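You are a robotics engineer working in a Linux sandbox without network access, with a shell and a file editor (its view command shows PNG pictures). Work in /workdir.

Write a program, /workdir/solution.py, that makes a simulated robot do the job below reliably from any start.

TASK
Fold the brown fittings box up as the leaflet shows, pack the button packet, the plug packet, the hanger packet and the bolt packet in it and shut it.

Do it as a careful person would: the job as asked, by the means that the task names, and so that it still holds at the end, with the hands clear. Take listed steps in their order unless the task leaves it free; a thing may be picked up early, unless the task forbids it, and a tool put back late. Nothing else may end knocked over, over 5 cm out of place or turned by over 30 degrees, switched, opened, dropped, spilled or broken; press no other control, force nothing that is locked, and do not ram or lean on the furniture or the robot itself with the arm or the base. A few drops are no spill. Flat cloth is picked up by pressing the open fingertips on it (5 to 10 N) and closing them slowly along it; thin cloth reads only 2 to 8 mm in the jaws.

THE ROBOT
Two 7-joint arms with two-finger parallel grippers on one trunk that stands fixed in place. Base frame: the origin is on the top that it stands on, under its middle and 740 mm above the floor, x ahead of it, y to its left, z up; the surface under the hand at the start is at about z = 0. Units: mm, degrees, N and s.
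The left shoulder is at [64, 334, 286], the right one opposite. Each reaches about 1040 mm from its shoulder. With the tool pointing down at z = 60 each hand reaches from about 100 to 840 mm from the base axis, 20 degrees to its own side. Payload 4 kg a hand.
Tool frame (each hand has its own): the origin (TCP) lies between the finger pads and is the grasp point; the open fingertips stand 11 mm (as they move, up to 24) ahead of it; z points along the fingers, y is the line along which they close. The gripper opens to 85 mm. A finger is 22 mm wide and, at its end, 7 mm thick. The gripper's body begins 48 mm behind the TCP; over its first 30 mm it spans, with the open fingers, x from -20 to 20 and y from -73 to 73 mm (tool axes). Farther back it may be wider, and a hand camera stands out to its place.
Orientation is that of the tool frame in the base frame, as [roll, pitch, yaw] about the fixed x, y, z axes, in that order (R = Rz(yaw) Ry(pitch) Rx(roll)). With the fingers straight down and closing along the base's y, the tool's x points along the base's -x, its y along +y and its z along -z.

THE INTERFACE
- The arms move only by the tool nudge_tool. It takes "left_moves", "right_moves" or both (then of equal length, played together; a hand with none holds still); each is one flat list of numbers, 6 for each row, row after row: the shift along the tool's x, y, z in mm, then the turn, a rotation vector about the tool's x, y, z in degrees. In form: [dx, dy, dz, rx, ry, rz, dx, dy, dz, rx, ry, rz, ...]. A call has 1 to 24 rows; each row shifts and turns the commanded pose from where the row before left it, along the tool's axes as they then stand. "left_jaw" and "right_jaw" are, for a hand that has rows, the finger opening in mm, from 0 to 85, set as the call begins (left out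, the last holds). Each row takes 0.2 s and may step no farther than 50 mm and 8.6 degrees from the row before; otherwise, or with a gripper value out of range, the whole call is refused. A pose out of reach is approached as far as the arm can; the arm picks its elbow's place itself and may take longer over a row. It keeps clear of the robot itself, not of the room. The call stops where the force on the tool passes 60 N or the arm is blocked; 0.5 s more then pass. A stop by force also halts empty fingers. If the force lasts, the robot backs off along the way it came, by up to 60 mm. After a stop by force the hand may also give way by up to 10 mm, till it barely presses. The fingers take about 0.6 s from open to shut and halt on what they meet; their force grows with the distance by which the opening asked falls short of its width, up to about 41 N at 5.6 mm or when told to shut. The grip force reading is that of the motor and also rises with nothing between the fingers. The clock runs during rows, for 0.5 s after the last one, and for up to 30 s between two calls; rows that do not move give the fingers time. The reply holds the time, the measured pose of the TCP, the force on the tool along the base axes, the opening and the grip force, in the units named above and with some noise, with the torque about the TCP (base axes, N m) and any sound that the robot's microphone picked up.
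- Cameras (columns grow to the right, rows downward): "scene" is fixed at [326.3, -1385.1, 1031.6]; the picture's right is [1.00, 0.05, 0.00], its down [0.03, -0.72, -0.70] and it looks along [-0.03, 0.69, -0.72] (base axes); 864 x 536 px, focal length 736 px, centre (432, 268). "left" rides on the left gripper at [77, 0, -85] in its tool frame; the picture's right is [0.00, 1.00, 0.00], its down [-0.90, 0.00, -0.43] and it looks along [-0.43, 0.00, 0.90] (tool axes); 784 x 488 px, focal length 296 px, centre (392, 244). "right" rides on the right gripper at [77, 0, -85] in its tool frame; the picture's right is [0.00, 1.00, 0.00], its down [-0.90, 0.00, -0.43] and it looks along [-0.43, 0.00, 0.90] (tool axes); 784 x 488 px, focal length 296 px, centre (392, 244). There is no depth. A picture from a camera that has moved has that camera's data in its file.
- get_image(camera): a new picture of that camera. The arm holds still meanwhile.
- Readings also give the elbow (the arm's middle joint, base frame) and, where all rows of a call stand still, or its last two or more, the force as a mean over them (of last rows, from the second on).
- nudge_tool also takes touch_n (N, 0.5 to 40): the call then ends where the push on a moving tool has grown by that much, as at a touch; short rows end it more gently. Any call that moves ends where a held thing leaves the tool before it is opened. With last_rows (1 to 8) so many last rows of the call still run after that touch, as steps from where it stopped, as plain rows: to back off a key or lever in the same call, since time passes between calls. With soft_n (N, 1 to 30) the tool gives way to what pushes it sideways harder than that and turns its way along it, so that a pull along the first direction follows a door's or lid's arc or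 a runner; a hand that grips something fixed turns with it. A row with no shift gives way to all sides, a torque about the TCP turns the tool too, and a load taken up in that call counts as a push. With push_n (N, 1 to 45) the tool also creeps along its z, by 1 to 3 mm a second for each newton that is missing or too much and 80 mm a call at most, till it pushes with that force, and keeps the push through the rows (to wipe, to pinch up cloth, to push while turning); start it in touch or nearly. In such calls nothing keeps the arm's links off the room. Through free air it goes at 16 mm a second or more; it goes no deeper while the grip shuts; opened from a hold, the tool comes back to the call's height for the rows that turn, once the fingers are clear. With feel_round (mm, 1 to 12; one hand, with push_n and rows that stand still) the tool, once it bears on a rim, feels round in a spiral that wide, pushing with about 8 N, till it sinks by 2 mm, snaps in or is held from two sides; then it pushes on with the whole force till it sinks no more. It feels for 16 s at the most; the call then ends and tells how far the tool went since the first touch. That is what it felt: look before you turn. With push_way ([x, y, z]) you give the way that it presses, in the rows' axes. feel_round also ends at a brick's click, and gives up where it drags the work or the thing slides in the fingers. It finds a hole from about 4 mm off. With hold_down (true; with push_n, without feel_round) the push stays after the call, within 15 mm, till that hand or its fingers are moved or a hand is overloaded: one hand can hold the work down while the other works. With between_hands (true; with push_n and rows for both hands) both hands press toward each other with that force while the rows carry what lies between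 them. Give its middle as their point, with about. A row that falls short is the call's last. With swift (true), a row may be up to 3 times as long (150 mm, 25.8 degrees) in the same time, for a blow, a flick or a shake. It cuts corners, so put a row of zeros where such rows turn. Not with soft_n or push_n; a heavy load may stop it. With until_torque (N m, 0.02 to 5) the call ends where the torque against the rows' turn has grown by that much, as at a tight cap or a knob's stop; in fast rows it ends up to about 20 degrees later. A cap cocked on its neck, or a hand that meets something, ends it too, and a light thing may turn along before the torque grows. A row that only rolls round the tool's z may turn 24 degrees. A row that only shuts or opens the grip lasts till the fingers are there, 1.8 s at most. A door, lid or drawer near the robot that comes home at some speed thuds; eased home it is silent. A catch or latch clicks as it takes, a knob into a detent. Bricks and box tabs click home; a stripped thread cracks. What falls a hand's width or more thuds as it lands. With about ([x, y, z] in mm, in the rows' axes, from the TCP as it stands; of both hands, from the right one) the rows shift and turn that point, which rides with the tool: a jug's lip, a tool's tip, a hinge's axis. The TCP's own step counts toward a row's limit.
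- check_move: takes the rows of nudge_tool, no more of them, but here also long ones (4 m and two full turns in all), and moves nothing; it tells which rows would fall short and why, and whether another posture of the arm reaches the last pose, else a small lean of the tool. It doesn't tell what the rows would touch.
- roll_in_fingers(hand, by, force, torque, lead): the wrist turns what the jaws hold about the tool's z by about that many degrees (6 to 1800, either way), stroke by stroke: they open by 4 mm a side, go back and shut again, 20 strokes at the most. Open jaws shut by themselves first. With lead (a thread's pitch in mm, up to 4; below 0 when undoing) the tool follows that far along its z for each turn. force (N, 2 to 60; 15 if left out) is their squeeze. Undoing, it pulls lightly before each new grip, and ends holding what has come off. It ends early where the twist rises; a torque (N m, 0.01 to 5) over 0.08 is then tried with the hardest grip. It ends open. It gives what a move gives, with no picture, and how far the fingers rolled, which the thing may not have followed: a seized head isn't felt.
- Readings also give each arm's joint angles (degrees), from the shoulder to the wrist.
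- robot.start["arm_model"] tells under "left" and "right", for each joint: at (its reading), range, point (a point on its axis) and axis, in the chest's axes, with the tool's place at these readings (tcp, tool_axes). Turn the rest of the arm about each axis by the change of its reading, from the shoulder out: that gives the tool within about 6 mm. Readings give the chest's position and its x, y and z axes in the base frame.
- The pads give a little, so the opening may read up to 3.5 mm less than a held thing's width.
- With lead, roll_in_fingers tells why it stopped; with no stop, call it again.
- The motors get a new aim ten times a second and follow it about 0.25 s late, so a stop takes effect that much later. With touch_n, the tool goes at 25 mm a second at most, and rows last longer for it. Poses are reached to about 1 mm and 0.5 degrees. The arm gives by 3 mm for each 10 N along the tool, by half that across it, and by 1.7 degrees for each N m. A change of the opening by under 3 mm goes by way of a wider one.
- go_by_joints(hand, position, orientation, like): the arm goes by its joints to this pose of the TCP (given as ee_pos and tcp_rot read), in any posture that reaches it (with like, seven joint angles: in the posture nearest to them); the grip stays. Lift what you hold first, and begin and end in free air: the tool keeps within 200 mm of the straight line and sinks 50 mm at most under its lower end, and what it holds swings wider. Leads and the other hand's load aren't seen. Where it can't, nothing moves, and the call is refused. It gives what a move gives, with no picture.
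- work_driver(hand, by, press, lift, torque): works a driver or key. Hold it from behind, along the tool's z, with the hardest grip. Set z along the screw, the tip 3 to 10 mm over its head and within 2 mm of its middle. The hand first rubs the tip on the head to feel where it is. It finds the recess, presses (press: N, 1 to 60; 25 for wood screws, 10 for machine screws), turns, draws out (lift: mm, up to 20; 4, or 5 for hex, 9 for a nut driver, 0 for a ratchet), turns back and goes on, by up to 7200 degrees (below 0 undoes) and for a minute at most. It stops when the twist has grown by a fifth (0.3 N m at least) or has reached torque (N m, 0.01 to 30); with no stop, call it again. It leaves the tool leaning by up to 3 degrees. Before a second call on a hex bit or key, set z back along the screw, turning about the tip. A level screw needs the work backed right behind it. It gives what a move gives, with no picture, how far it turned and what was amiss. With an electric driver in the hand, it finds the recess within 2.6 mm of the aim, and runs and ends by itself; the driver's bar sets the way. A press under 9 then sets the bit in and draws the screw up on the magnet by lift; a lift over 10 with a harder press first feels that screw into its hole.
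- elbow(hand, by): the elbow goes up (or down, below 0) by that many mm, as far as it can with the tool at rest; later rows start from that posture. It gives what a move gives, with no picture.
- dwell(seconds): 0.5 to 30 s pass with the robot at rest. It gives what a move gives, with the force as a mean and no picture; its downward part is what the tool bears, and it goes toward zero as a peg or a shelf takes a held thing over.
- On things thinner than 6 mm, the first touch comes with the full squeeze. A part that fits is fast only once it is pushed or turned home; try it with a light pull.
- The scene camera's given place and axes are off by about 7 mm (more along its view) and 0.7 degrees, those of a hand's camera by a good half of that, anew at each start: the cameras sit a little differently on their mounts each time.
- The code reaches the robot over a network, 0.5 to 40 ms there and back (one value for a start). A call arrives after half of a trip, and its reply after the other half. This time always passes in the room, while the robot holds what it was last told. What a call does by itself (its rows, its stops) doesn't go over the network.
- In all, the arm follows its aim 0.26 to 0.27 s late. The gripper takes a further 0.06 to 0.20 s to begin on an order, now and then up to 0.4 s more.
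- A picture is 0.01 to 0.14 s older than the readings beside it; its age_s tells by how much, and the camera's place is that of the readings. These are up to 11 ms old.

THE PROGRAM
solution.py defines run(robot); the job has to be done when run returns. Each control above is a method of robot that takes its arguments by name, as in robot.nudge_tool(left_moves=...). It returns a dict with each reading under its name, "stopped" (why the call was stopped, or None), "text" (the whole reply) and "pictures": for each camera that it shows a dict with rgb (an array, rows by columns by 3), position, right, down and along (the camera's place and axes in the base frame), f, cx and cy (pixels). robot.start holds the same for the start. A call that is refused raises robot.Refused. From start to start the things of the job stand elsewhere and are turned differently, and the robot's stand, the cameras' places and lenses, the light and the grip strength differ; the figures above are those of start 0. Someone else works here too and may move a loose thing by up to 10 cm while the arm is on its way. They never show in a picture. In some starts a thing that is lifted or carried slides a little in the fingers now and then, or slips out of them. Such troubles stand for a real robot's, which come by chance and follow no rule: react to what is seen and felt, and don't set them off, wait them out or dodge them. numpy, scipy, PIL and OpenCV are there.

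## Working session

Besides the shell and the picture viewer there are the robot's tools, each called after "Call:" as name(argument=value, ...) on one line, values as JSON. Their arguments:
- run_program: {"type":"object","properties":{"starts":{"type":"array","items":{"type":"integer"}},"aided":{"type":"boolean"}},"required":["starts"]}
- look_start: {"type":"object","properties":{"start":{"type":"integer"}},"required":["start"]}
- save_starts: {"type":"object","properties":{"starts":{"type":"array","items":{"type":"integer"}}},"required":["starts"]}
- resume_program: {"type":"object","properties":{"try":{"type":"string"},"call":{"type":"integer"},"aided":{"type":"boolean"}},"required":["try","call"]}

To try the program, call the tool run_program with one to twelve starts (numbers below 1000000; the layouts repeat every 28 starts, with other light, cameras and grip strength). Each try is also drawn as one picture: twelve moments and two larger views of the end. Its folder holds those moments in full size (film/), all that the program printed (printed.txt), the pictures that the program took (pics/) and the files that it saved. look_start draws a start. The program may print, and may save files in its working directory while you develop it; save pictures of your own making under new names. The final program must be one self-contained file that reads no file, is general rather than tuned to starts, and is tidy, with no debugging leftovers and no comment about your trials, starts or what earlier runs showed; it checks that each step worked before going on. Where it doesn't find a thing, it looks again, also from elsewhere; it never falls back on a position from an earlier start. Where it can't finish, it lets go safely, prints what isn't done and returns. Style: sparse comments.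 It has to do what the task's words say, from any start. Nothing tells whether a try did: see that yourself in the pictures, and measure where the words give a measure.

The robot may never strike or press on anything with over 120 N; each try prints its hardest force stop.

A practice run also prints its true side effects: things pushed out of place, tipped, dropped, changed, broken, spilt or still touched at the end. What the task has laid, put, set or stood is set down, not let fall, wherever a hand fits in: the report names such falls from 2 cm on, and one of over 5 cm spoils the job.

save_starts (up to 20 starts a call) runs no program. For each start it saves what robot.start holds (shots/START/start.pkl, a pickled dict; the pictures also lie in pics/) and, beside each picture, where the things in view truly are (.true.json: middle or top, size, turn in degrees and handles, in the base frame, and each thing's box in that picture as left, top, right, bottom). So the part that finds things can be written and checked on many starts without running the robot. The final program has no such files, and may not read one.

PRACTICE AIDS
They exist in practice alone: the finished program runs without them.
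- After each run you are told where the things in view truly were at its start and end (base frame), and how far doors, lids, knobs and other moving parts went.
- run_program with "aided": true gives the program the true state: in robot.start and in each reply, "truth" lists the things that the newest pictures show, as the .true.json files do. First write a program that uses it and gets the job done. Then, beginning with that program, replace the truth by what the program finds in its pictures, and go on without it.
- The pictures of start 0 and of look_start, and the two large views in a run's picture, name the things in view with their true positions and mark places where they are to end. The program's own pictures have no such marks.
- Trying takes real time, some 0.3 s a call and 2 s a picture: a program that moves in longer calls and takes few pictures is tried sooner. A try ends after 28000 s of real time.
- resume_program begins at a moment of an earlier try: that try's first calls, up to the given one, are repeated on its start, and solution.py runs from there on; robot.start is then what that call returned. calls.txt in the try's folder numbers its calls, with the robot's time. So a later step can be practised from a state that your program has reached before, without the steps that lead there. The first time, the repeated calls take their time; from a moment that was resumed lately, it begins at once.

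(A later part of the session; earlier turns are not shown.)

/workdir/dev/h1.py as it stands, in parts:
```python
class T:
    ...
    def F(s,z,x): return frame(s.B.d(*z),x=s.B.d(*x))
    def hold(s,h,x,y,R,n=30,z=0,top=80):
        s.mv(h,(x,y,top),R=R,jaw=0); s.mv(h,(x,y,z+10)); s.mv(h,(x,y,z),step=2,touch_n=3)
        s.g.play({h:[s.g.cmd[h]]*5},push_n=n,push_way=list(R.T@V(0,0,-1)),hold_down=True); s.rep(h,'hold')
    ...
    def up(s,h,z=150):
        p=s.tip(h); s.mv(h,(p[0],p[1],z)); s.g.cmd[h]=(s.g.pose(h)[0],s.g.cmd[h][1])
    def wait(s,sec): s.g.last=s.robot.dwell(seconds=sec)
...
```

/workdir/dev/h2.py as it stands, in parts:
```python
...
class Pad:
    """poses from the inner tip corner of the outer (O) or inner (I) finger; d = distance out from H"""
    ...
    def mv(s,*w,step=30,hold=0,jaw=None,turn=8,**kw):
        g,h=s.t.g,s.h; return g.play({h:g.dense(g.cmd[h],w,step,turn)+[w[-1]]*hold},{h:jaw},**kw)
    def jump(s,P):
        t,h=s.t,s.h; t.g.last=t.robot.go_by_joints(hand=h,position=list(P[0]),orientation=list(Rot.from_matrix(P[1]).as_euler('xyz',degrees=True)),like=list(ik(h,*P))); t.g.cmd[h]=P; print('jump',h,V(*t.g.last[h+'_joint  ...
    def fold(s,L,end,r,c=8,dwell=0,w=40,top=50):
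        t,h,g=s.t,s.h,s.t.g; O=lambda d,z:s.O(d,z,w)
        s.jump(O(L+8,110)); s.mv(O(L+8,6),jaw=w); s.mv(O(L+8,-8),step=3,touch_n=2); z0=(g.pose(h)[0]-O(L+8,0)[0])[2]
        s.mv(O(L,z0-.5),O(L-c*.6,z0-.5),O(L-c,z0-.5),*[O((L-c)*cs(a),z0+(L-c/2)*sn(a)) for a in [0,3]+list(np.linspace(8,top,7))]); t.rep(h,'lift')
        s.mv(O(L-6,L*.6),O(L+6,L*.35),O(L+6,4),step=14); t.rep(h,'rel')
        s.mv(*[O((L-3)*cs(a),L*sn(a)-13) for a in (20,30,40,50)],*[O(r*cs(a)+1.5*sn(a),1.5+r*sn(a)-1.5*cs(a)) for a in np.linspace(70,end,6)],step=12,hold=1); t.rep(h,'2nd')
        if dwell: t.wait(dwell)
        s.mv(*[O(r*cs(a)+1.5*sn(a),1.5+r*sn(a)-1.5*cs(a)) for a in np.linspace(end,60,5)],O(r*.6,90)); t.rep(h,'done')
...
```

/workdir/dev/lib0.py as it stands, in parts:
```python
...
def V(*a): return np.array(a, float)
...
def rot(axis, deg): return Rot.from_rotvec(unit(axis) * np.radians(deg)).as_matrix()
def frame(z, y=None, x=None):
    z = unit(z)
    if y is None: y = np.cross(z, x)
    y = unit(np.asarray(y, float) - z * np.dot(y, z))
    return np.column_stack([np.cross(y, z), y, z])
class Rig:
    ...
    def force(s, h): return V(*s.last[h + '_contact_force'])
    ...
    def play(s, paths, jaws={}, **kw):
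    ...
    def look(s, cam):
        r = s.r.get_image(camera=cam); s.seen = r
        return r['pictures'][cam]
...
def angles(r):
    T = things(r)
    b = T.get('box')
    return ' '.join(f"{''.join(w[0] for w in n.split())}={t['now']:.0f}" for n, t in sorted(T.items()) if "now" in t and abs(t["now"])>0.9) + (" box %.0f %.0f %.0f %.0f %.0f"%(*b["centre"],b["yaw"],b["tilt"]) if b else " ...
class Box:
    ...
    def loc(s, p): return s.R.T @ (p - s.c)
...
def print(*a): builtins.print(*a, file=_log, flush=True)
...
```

```bash
cd /workdir && ./last 300 | sed 's/ ls=9.//; s/ rs=..//; s/ wt=..//; s/ iw=..//; s/ fw=..//; s/ .fe=..//g'; ./crop '047*/pics/*left.png' '047*/pics/*right.png'; tail -1 runs/047_start27/calls.txt
```

```text
047_start27
rel tip -80 142 131 e 0 1 0 F 0 -0 -0 w 29.7 bw=12 lbe=87 llw=94 l=-3 box 298 184 2 -179 0
jump right [ 16.1   5.   -0.2 130.4 -29.1  43.2   5.9]
under tip 0 285 12 e 0 -1 1 F -0 1 -1 w 0.2 llw=94 l=-3 lf=102 rlw=99 box 298 184 2 -179 0
20 tip 0 261 62 e 0 -1 0 F -1 1 0 w 0.2 llw=94 l=2 lf=102 rlw=99 box 298 184 2 -179 0
35 tip 0 240 105 e 0 -0 0 F -1 1 0 w 0.2 llw=94 l=5 lf=102 rlw=99 box 298 184 2 -179 0
50 tip -0 208 140 e -0 0 0 F 0 0 -0 w 0.2 llw=94 l=8 lf=102 rlw=99 box 298 184 2 -179 0
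65 tip -2 166 166 e -2 -1 0 F -0 0 -0 w 0.2 llw=94 l=10 lf=102 rlw=99 box 298 184 3 -179 1
80 tip -1 120 180 e -1 -1 -0 F -0 1 -1 w 0.2 llw=94 l=10 lf=102 rlw=99 box 298 184 3 -179 1
88 tip -2 95 182 e -2 -0 -1 F 1 1 0 w 0.2 llw=94 l=10 lf=102 rlw=99 box 298 184 2 -179 1
('l', 5) tip -2 78 173 e -2 -0 -0 F -0 1 1 w 0.2 llw=94 l=9 lf=102 rlw=99 box 298 184 2 -179 0
('l', 15) tip -1 58 170 e -1 -0 0 F -1 1 0 w 0.2 llw=94 l=14 lf=102 rlw=99 box 298 184 2 -179 0
('l', 30) tip -1 29 159 e -1 -1 0 F 0 1 1 w 0.2 llw=94 l=28 lf=102 rlw=99 box 298 184 2 -179 0
('l', 45) tip -0 5 140 e -0 1 -0 F -0 1 2 w 0.2 llw=94 l=43 lf=102 rlw=99 box 298 184 2 -179 0
('l', 55) tip -1 -9 125 e -1 0 0 F 0 0 2 w 0.2 bw=90 lbe=90 llw=94 l=43 lf=102 rbe=90 rlw=99 box 298 213 2 -179 0
('l', 65) tip 0 -19 108 e 0 -0 1 F -1 1 2 w 0.2 bw=90 lbe=90 llw=94 l=53 lf=102 rbe=90 rlw=99 box 298 218 2 -179 0
('l', 70) tip -0 -23 97 e -0 0 -0 F -0 1 1 w 0.2 bw=90 lbe=90 llw=94 l=60 lf=102 rbe=90 rlw=99 box 299 219 2 -179 0
('l', 75) tip -0 -25 88 e -0 1 1 F -0 -0 1 w 0.2 bw=90 llw=94 l=66 lf=102 rbe=90 rlw=99 box 299 220 2 -179 0
('l', 80) tip 0 -28 77 e 0 1 -0 F 0 0 1 w 0.2 bw=90 llw=94 l=74 lf=102 rlw=99 box 299 220 2 -179 0
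('l', 85) tip 0 -28 65 e 0 2 -1 F 0 0 0 w 0.2 bw=90 llw=94 l=82 lf=102 rbe=90 rlw=99 box 299 220 2 -179 0
('l', 88) tip -0 -29 59 e -0 1 -1 F 1 -1 1 w 0.2 bw=90 llw=94 l=87 lf=102 rlw=99 box 299 220 2 -179 0
('l', 91) tip -0 -30 54 e -0 1 -0 F -0 -1 3 w 0.2 bw=90 llw=94 l=91 lf=102 rlw=99 box 299 220 2 -179 0
free tip -2 -29 160 e 0 0 0 F -0 0 1 w 0.2 bw=75 llw=94 l=56 lf=102 rlw=99 box 299 221 2 -179 0
free tip -1 -29 160 e 0 -0 -0 F -1 1 -0 w 0.2 bw=75 llw=94 l=56 lf=102 rlw=99 box 299 222 2 -179 0
263 487.0 s get_image
```

```bash
cd /workdir
cat > dev/t1.py <<'EOF'
def run(robot):
    t=T(robot); g=t.g; B=t.B; h='left'; r='right'
    for (x,y,yaw),(u,v) in zip(((348,463,152),(191,644,-29),(385,687,-126),(236,515,-16)),((-34,35),(35,35),(-33,-25),(37,-25))):
        Rs=[rot(Z,yaw+k)@frame((-.15,0,-1),y=(0,1,0)) for k in (0,180)]
        R=min(Rs,key=lambda R:R[:2,2]@V(x-60,y-330)); Rp=B.R@frame((.15,0,-1),y=(0,-1,0))
        fl=np.diag([-1,-1,1.]); R=R@fl; Rp=Rp@fl
        g.play({h:[g.cmd[h]]},{h:60}); P=B.loc(V(x,y,0))
        t.jump(h,P+Z*110,R); t.mv(h,P+Z*5); t.wait(1); f0=g.force(h); g.play({h:[g.cmd[h]]},{h:0}); t.mv(h,P+Z*110); t.wait(1); print(g.force(h)-f0,g.last['left_gripper_width'])
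        t.jump(h,(u,v,110),Rp); t.mv(h,(u,v,9)); g.play({h:[g.cmd[h]]},{h:g.last['left_gripper_width']+8}); t.mv(h,(u,v,110))
    R=t.F((0,.53,-1),(0,-1,0)); g.play({h:[g.cmd[h]]},{h:0})
    t.jump(r,(0,330,150),t.F((0,0,-1),(0,1,0)))
    t.jump(h,(0,150,130),R); t.hold(h,0,185,R,40)
    g.play({r:[g.cmd[r]]},{r:40}); g.look(h)
    Pad(t,r,(81.7,245,0),(1,0,0),cam=(0,1,0)).fold(45,156,32,dwell=6)
    Pad(t,r,(-81.7,245,0),(-1,0,0),cam=(0,1,0)).fold(45,156,32,dwell=6)
    Pad(t,r,(0,287.6,0),(0,1,0)).fold(46,120,32,dwell=4)
    t.up(h,130); R=t.F((0,.3,-1),(0,-1,0)); t.mv(h,(0,-86,130),R=R); t.hold(h,0,-82,R,15,z=57,top=90)
    g.look(r); g.look('scene'); print(angles(g.seen))
EOF
cat dev/lib0.py dev/h1.py dev/h2.py dev/t1.py > solution.py
```

```text
(no output)
```

Call:
resume_program(try="043_start27", call=180, aided=true)

```text
start 27: the program ran to its end; ended at 507 s after 86 calls; force stops 0; side effects: fittings box roll is still touched; picture: runs/048_start27/film.png
truly, at the start (base frame, mm): brown fittings box middle [234.0, 205.0, 2.0], turned -170.0 degrees; button packet middle [348.0, 463.0, 10.0], turned 152.0 degrees; brown fittings box inside top [235.0, 203.0, 3.0], turned -170.0 degrees; plug packet middle [191.0, 644.0, 9.0], turned -29.0 degrees; hanger packet middle [385.0, 687.0, 9.0], turned -126.0 degrees; bolt packet middle [236.0, 515.0, 9.0], turned -16.0 degrees; brown fittings box left lid wing middle [372.0, 11.0, 2.0], turned to 0.0 degrees (shut 90.0, open 0.0); brown fittings box left back ear middle [364.0, 118.0, 2.0], turned to 0.0 degrees (shut 90.0, open 0.0); brown fittings box lid middle [270.0, -3.0, 2.0], turned to 0.0 degrees (shut 90.0, open 0.0); brown fittings box back wall middle [253.0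, 98.0, 2.0], turned to -0.0 degrees (shut 90.0, open 0.0); brown fittings box left side middle [346.0, 224.0, 2.0], turned to -0.0 degrees (shut 90.0, open 0.0); brown fittings box lid flap middle [287.0, -100.0, 2.0], turned to 0.0 degrees (shut 90.0, open 0.0); brown fittings box right lid wing middle [170.0, -24.0, 2.0], turned to 0.0 degrees (shut 90.0, open 0.0); brown fittings box right back ear middle [141.0, 80.0, 2.0], turned to 0.0 degrees (shut 90.0, open 0.0); brown fittings box left front ear middle [328.0, 330.0, 2.0], turned to -0.0 degrees (shut 90.0, open 0.0); brown fittings box right side middle [123.0, 186.0, 2.0], turned to -0.0 degrees (shut 90.0, open 0.0)
truly, at the end (base frame, mm): brown fittings box middle [299.0, 186.0, 2.0], turned -180.0 degrees; button packet middle [332.0, 149.0, 13.0], turned -179.0 degrees; brown fittings box inside top [299.0, 184.0, 3.0], turned -180.0 degrees; plug packet middle [262.0, 149.0, 12.0], turned -180.0 degrees; hanger packet middle [333.0, 209.0, 12.0], turned -180.0 degrees; bolt packet middle [264.0, 208.0, 12.0], turned 0.0 degrees; brown fittings box wall top middle [298.0, 264.0, 55.0], turned to 87.0 degrees (shut 90.0, open 0.0); brown fittings box front wall middle [298.0, 268.0, 28.0], turned to 89.5 degrees (shut 90.0, open 0.0); brown fittings box inner wall middle [298.0, 260.0, 29.0], turned to 92.2 degrees (shut 90.0, open 0.0); brown fittings box right front ear middle [241.0, 264.0, 29.0], turned to 89.6 degrees (shut 90.0, open 0.0); brown fittings box lid flap middle [301.0, -111.0, 22.0], turned to 65.6 degrees (shut 90.0, open 0.0); brown fittings box right side middle [212.0, 185.0, 28.0], turned to 89.0 degrees (shut 90.0, open 0.0); brown fittings box left side middle [386.0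, 186.0, 28.0], turned to 89.6 degrees (shut 90.0, open 0.0); brown fittings box lid middle [301.0, -26.0, 2.0], turned to -0.0 degrees (shut 90.0, open 0.0); brown fittings box left lid wing middle [382.0, -28.0, 22.0], turned to 90.9 degrees (shut 90.0, open 0.0); brown fittings box right lid wing middle [198.0, -30.0, 2.0], turned to 0.4 degrees (shut 90.0, open 0.0)
truly, parts that move: brown fittings box left lid wing turns from 90 (shut) to 0 (open) degrees: 0 at the start, 0 to 154.5 on the way, 90.9 at the end; brown fittings box left back ear turns from 90 (shut) to 0 (open) degrees: 0 at the start, 0 to 87.4 on the way, 87.3 at the end; brown fittings box lid turns from 90 (shut) to 0 (open) degrees: 0 at the start, -0.1 to 0.2 on the way, -0 at the end; brown fittings box back wall turns from 90 (shut) to 0 (open) degrees: -0 at the start, -0.1 to 0.1 on the way, -0 at the end; brown fittings box left side turns from 90 (shut) to 0 (open) degrees: -0 at the start, -0 to 89.8 on the way, 89.6 at the end; brown fittings box lid flap turns from 90 (shut) to 0 (open) degrees: 0 at the start, 0 to 115.2 on the way, 65.6 at the end; brown fittings box right lid wing turns from 90 (shut) to 0 (open) degrees: 0 at the start, 0 to 0.4 on the way, 0.4 at the end; brown fittings box right back ear turns from 90 (shut) to 0 (open) degrees: 0 at the start, 0 to 87.9 on the way, 87.8 at the end
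```

```bash
cd /workdir && ./last 300 | sed 's/ ls=9.//; s/ rs=..//; s/ wt=..//; s/ iw=..//; s/ fw=..//; s/ ..e=..//g'; tail -1 runs/048_start27/calls.txt
```

```text
048_start27
jump left [-18.3  20.4  -0.  119.5   8.5  46.4  40.1] [-18.1  20.5   0.5 119.2   8.3  46.7  40.5]
[-0.4  0.2 -0.4] 39.3
jump left [ 29.4  22.4  -0.  116.   -5.5  49.2 -25.5] [ 28.9  22.3  -0.5 116.2  -5.3  48.9 -25.4]
jump left [-75.4  20.4   0.  119.5 -12.2  42.9 -66.4] [-73.4  20.3   2.8 119.6 -13.6  43.2 -64.7]
[-0.3 -0.6  0.6] 41.4
jump left [ 35.6  16.5  -0.  126.   -7.1  44.6 -30.3] [ 34.2  16.4  -1.5 126.1  -6.3  44.5 -30.9]
jump left [-48.3  39.5  -0.   83.3  -0.9  65.6  -5.3] [-47.9  39.6   0.9  83.2  -1.5  65.7  -4.7]
[-0.8  0.1 -0.3] 39.9
jump left [ 20.7  19.7   0.  120.6  -4.1  47.7 -17.7] [ 20.1  19.7  -0.3 120.7  -4.1  47.6 -17.3]
jump left [-37.5  13.5  -0.  130.8  10.4  41.3  45.3] [-35.8  13.3   2.4 131.    9.5  41.   46.4]
[-0.9  0.3 -0.3] 36.1
jump left [ 25.8  13.1   0.  131.4  -5.4  43.3 -21.6] [ 22.9  13.   -2.9 131.5  -4.7  43.  -21.8]
jump right [  37.7   10.     0.   123.6   -0.    46.4 -127.7] [  38.2   10.1    0.5  123.4    0.2   46.6 -127.7]
jump left [ 30.4  15.2  -0.  133.  -56.8  28.8 -70.3] [ 29.4  15.3  -0.9 133.  -56.4  28.7 -70.5]
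hold tip -1 184 7 e 0 0 0 F 5 -8 40 w 0.2 box 298 187 2 -180 0
jump right [  72.5   13.    -1.3  130.9   13.7   34.7 -174.7]
lift tip 86 246 34 e 1 1 0 F -0 -0 -1 w 39.9 box 298 186 2 -179 0
rel tip 113 246 6 e 1 1 0 F 0 0 0 w 39.9 box 298 186 2 -179 0
2nd tip 34 245 18 e 1 -0 0 F 0 1 -0 w 39.9 box 298 186 2 -179 0
done tip 81 246 93 e 0 1 2 F -0 1 0 w 39.9 box 298 186 2 -179 0
jump right [  35.3   33.7    2.2   94.5   -6.4   58.6 -119.9]
lift tip -91 247 36 e -5 2 3 F -8 3 5 w 41.6 llw=52 box 299 186 2 -179 0
rel tip -112 247 5 e 1 2 -1 F -1 -0 0 w 40.2 llw=22 box 299 186 2 -179 0
2nd tip -35 246 19 e -1 1 1 F -2 -1 3 w 40.8 llw=154 box 299 186 2 -179 0
done tip -80 247 93 e 0 2 1 F 0 -1 0 w 39.8 llw=91 box 299 186 2 -180 0
jump right [ 30.6  12.8  -1.1 131.2 -12.   32.2 -21.8]
lift tip -0 295 34 e -0 3 0 F 1 6 3 w 41.1 llw=91 lf=46 box 299 186 2 -180 0
rel tip 1 320 6 e 1 0 1 F -0 -0 -0 w 40.0 llw=91 lf=19 box 299 186 2 -180 0
2nd tip -0 253 32 e -0 -0 0 F 0 3 3 w 40.4 llw=91 lf=115 box 299 186 2 -180 0
done tip -1 287 90 e -1 -0 -1 F 0 -0 0 w 40.0 llw=91 lf=66 box 299 186 2 -180 0
hold tip 0 -81 56 e 0 0 0 F 1 -1 17 w 0.2 llw=91 lf=66 box 299 186 2 -180 0
fw=90 llw=91 lf=66 box 299 186 2 -180 0
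266 506.6 s get_image
```

```bash
cd /workdir && ls && wc -l dev/*.py
```

```text
crop
dev
film
last
pics
runs
shots
solution.py
start0
summ.py
   56 dev/h1.py
  131 dev/h2.py
   88 dev/lib0.py
   18 dev/off.py
   18 dev/t1.py
   11 dev/t2.py
   28 dev/t_front.py
  350 total
```

```bash
cd /workdir && cat dev/lib0.py dev/h1.py
```

```text
import numpy as np, cv2, pickle, json
from scipy.spatial.transform import Rotation as Rot, Slerp
np.set_printoptions(precision=1, suppress=True, linewidth=200)
def V(*a): return np.array(a, float)
def unit(v):
    v = np.asarray(v, float); return v / np.linalg.norm(v)
def rot(axis, deg): return Rot.from_rotvec(unit(axis) * np.radians(deg)).as_matrix()
def frame(z, y=None, x=None):
    z = unit(z)
    if y is None: y = np.cross(z, x)
    y = unit(np.asarray(y, float) - z * np.dot(y, z))
    return np.column_stack([np.cross(y, z), y, z])
class Rig:
    def __init__(s, robot):
        s.r = robot; s.last = robot.start; s.cmd = {}
        for h in ('left', 'right'): s.cmd[h] = s.pose(h)
    def pose(s, h):
        return V(*s.last[h + '_ee_pos']), Rot.from_euler('xyz', s.last[h + '_tcp_rot'], degrees=True).as_matrix()
    def force(s, h): return V(*s.last[h + '_contact_force'])
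    def dense(s, start, way, step, turn):
        out = []; p0, R0 = start
        for p, R in way:
            rv = Rot.from_matrix(R0.T @ R).as_rotvec()
            n = max(1, int(np.ceil(max(np.linalg.norm(p - p0) / step, np.degrees(np.linalg.norm(rv)) / turn))))
            out += [(p0 + (p - p0) * k / n, R0 @ Rot.from_rotvec(rv * k / n).as_matrix()) for k in range(1, n + 1)]
            p0, R0 = p, R
        return out
    def rows(s, start, poses):
        out = []; p0, R0 = start; done=[start]
        for p, R in poses:
            d = np.round(R0.T @ (p - p0),1); r = np.round(Rot.from_matrix(R0.T @ R).as_rotvec(degrees=True),1)
            out += list(d) + list(r); p0, R0 = p0+R0@d, R0@Rot.from_rotvec(r,degrees=True).as_matrix(); done.append((p0,R0))
        return [float(v) for v in out], done
    def play(s, paths, jaws={}, **kw):
        n = max(len(v) for v in paths.values())
        paths = {h: v + [v[-1]] * (n - len(v)) for h, v in paths.items()}
        for i in range(0, n, 24):
            a = dict(kw); done={}
            for h, v in paths.items():
                a[h + '_moves'], done[h] = s.rows(s.cmd[h], v[i:i + 24])
                if i == 0 and jaws.get(h) is not None: a[h + '_jaw'] = float(jaws[h])
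            s.last = s.r.nudge_tool(**a)
            for k,v in s.last.items():
                if not any(w in k for w in ('left_','right_','chest','truth','pictures','text','stopped','time','joints allow')): print('  NOTE',k,':',v)
            for h in paths: s.cmd[h] = done[h][-1]
            if any('out of reach' in k for k in s.last): raise SystemExit
            if s.last['stopped'] or 'push_n' in kw or 'soft_n' in kw:
                for h in paths: s.cmd[h] = (s.pose(h)[0], s.cmd[h][1])
            if s.last['stopped']:
                print('STOP', s.last['stopped']); return s.last['stopped']
    def go(s, h, p, R=None, jaw=None, step=40, turn=8, **kw):
        R = s.cmd[h][1] if R is None else R
        return s.play({h: s.dense(s.cmd[h], [(V(*p), R)], step, turn)}, {h: jaw}, **kw)
    def look(s, cam):
        r = s.r.get_image(camera=cam); s.seen = r
        return r['pictures'][cam]
    def show(s, h, tag=''):
        p, R = s.pose(h)
        print(tag, h, 't', s.last['time'], 'p', p, 'err', p - s.cmd[h][0], 'rerr', Rot.from_matrix(R @ s.cmd[h][1].T).as_rotvec(degrees=True), 'F', s.force(h), 'w', s.last[h + '_gripper_width'], 'q', V(*s.last[h + '_joint angles']))
def things(r): return {t['name'].replace('brown fittings box','').strip() or 'box': t for t in (r['truth']['things'] if isinstance(r['truth'],dict) else r['truth'])}
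def angles(r):
    T = things(r)
    b = T.get('box')
    return ' '.join(f"{''.join(w[0] for w in n.split())}={t['now']:.0f}" for n, t in sorted(T.items()) if "now" in t and abs(t["now"])>0.9) + (" box %.0f %.0f %.0f %.0f %.0f"%(*b["centre"],b["yaw"],b["tilt"]) if b else "")
class Box:
    def __init__(s, c, yaw): s.c = V(c[0], c[1], 0); s.R = rot([0,0,1], yaw)
    def p(s, *a): return s.c + s.R @ V(*a)
    def d(s, *a): return s.R @ V(*a)
    def loc(s, p): return s.R.T @ (p - s.c)
_log = open('log.txt','w')
import builtins
def print(*a): builtins.print(*a, file=_log, flush=True)
def truebox(r):
    T = things(r); b = T['box']; yaw = b['yaw']
    ys = []
    for n, sg in (('front wall', 180), ('back wall', 0), ('left side', 90), ('right side', -90)):
        if n in T: ys.append((np.degrees(np.arctan2(T[n]['axis'][1], T[n]['axis'][0])) - sg - yaw + 180) % 360 - 180)
    return Box(b['centre'], yaw + (np.mean(ys) / 2 if ys else 0))
def Rz(a): c,s=np.cos(a),np.sin(a); return np.array([[c,-s,0],[s,c,0],[0,0,1.]])
def Ry(a): c,s=np.cos(a),np.sin(a); return np.array([[c,0,s],[0,1.,0],[-s,0,c]])
def ik(h,P,R,psi=0,flip=False):
    sg=1 if h=='left' else -1; S=V(60,330*sg,285.8); W=P-R[:,2]*309.5; d=W-S; D=np.linalg.norm(d); u=d/D
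    L1,L2=420.8,314.3; a=(L1*L1-L2*L2+D*D)/(2*D); r=np.sqrt(max(L1*L1-a*a,0)); e1=unit(V(0,0,1)-u*u[2])
    E=S+u*a+r*(np.cos(np.radians(psi))*e1+np.sin(np.radians(psi))*np.cross(u,e1)); a1=(E-S)/L1; f=unit(W-E)
    t1=np.arctan2(a1[1],a1[0]); q2=np.arccos(a1[2]); A=Rz(t1)@Ry(q2); g=A.T@f; t3=np.arctan2(g[1],g[0]); q4=np.arccos(g[2])
    M=(A@Rz(t3)@Ry(q4)).T@R@np.diag([-1,-1,1.]); k=-1 if flip else 1
    t5=np.arctan2(k*M[1,2],k*M[0,2]); q6=k*np.arccos(M[2,2]); t7=np.arctan2(k*M[2,1],-k*M[2,0])
    return np.degrees([-sg*t1,q2,sg*t3,q4,sg*t5,q6,sg*t7])
class T:
    def __init__(s,robot):
        s.g=Rig(robot); s.g.look('scene'); s.B=truebox(s.g.seen); s.robot=robot
    def rep(s,h,tag=''):
        g,B=s.g,s.B; p,R=g.pose(h)
        f=lambda v:' '.join('%.0f'%a for a in v); print(tag,'tip',f(B.loc(p+R[:,2]*24)),'e',f(B.R.T@(p-g.cmd[h][0])),'F',f(B.R.T@g.force(h)),'w',g.last[h+'_gripper_width'],angles(g.last))
    def P(s,h,p,R=None):
        R=s.g.cmd[h][1] if R is None else R
        return (s.B.p(*p)-R[:,2]*24,R)
    def mv(s,h,*ps,R=None,step=30,hold=0,jaw=None,turn=8,**kw):
        g=s.g; w=[s.P(h,p,R) for p in ps]
        return g.play({h:g.dense(g.cmd[h],w,step,turn)+[w[-1]]*hold},{h:jaw},**kw)
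    def F(s,z,x): return frame(s.B.d(*z),x=s.B.d(*x))
    def hold(s,h,x,y,R,n=30,z=0,top=80):
        s.mv(h,(x,y,top),R=R,jaw=0); s.mv(h,(x,y,z+10)); s.mv(h,(x,y,z),step=2,touch_n=3)
        s.g.play({h:[s.g.cmd[h]]*5},push_n=n,push_way=list(R.T@V(0,0,-1)),hold_down=True); s.rep(h,'hold')
    def tip(s,h):
        p,R=s.g.pose(h); return s.B.loc(p+R[:,2]*24)
    def jump(s,h,p,R):
        P,R=s.P(h,p,R); sh=V(60,330 if h=='left' else -330,0); w=P-R[:,2]*309-sh
        q1=np.degrees(np.arctan2(w[1],w[0]))*(-1 if h=='left' else 1)
        s.g.last=s.robot.go_by_joints(hand=h,position=list(P),orientation=list(Rot.from_matrix(R).as_euler('xyz',degrees=True)),like=list(ik(h,P,R))); s.g.cmd[h]=(P,R); print('jump',h,ik(h,P,R),V(*s.g.last[h+'_joint angles']))
    def up(s,h,z=150):
        p=s.tip(h); s.mv(h,(p[0],p[1],z)); s.g.cmd[h]=(s.g.pose(h)[0],s.g.cmd[h][1])
    def wait(s,sec): s.g.last=s.robot.dwell(seconds=sec)
    def lift(s,h,R,H,out,L,half,n,rise):
        H=V(*H); out=V(*out); at=lambda d,z:H+out*(d+half)+V(0,0,z)
        s.jump(h,at(L+7,130),R); s.mv(h,at(L+7,8),jaw=0); s.mv(h,at(L+7,-5),step=2,touch_n=2); z0=s.tip(h)[2]
        s.mv(h,at(L-6,z0),step=1.5,touch_n=6); s.rep(h,'edge'); L1=(s.tip(h)-H)@out-half
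        way=list(R.T@s.B.d(*-out))
        s.mv(h,at(L1-n/5,z0),hold=4,push_n=n,push_way=way); s.rep(h,'press')
        p0=s.B.loc(s.g.cmd[h][0]+R[:,2]*24)
        s.mv(h,*[p0+V(0,0,z)-out*(L-np.sqrt(L*L-z*z)) for z in np.linspace(0,rise,12)[1:]],push_n=n,push_way=way); s.rep(h,'lifted')
        s.mv(h,at(L+7,rise*.6),at(L+9,rise*.4),step=5); s.g.cmd[h]=(s.g.pose(h)[0],s.g.cmd[h][1]); s.rep(h,'rel')
        return at
    def fold(s,h,R,H,out,L,end,half=11,n=15,dwell=15,r=None):
        at=s.lift(h,R,H,out,L,half,n,L*.55); r=r or L*.7
        c=lambda a:np.cos(np.radians(a)); sn=lambda a:np.sin(np.radians(a))
        s.mv(h,at(L+6,1),at(L-2,1),step=5)
        s.mv(h,*[at(L*c(a)-3,L*sn(a)-7-(a-8)*.1) for a in (15,22,30,38,46)],step=5); s.rep(h,'2nd')
        pts=[at(r*c(a)+1.5*sn(a),1.5+r*sn(a)-1.5*c(a)) for a in np.linspace(90,end,6)]
        s.mv(h,*pts,step=5,hold=3); s.rep(h,'end'); s.wait(dwell)
        s.mv(h,*pts[::-1],at(25,r),step=6); s.rep(h,'rel')
    def ear(s,h,sx,sy,end=150,lean=22,dirn=35,flip=1):
        d=V(sx*np.cos(np.radians(dirn)),sy*np.sin(np.radians(dirn)),0)
        R=s.F(-d*np.tan(np.radians(lean))+V(0,0,-1),d*flip); Rb=s.B.R.T@R
        def pt(b):
            r=np.interp(b,[0,90],[47,38]); z=np.interp(b,[20,60,110],[12,20,36])
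            b=np.radians(b); d=V(-sx*np.sin(b),sy*np.cos(b),0); n=V(sx*np.cos(b),sy*np.sin(b),0)
            return V(sx*(86.5+z*.2),sy*78.2,z)+d*r+n*(1.5+11*abs(n@Rb[:,0])+7*abs(n@Rb[:,1]))
        s.jump(h,pt(-22)+V(0,0,120),R)
        s.mv(h,pt(-22)-Rb[:,2]*70,pt(-22))
        for a,b in ((-15,25),(35,55),(65,85)):
            s.mv(h,*[pt(b) for b in range(a,b+1,10)]); s.rep(h,b)
        s.mv(h,*[pt(b) for b in np.linspace(95,end,6)],hold=3); s.rep(h,'ear'); s.wait(15)
        s.mv(h,*[pt(b) for b in np.linspace(end,110,4)],pt(90)+V(0,0,14),pt(70)+V(0,0,26),pt(70)+V(0,0,70)); s.rep(h,'rel'); s.up(h,130)
```

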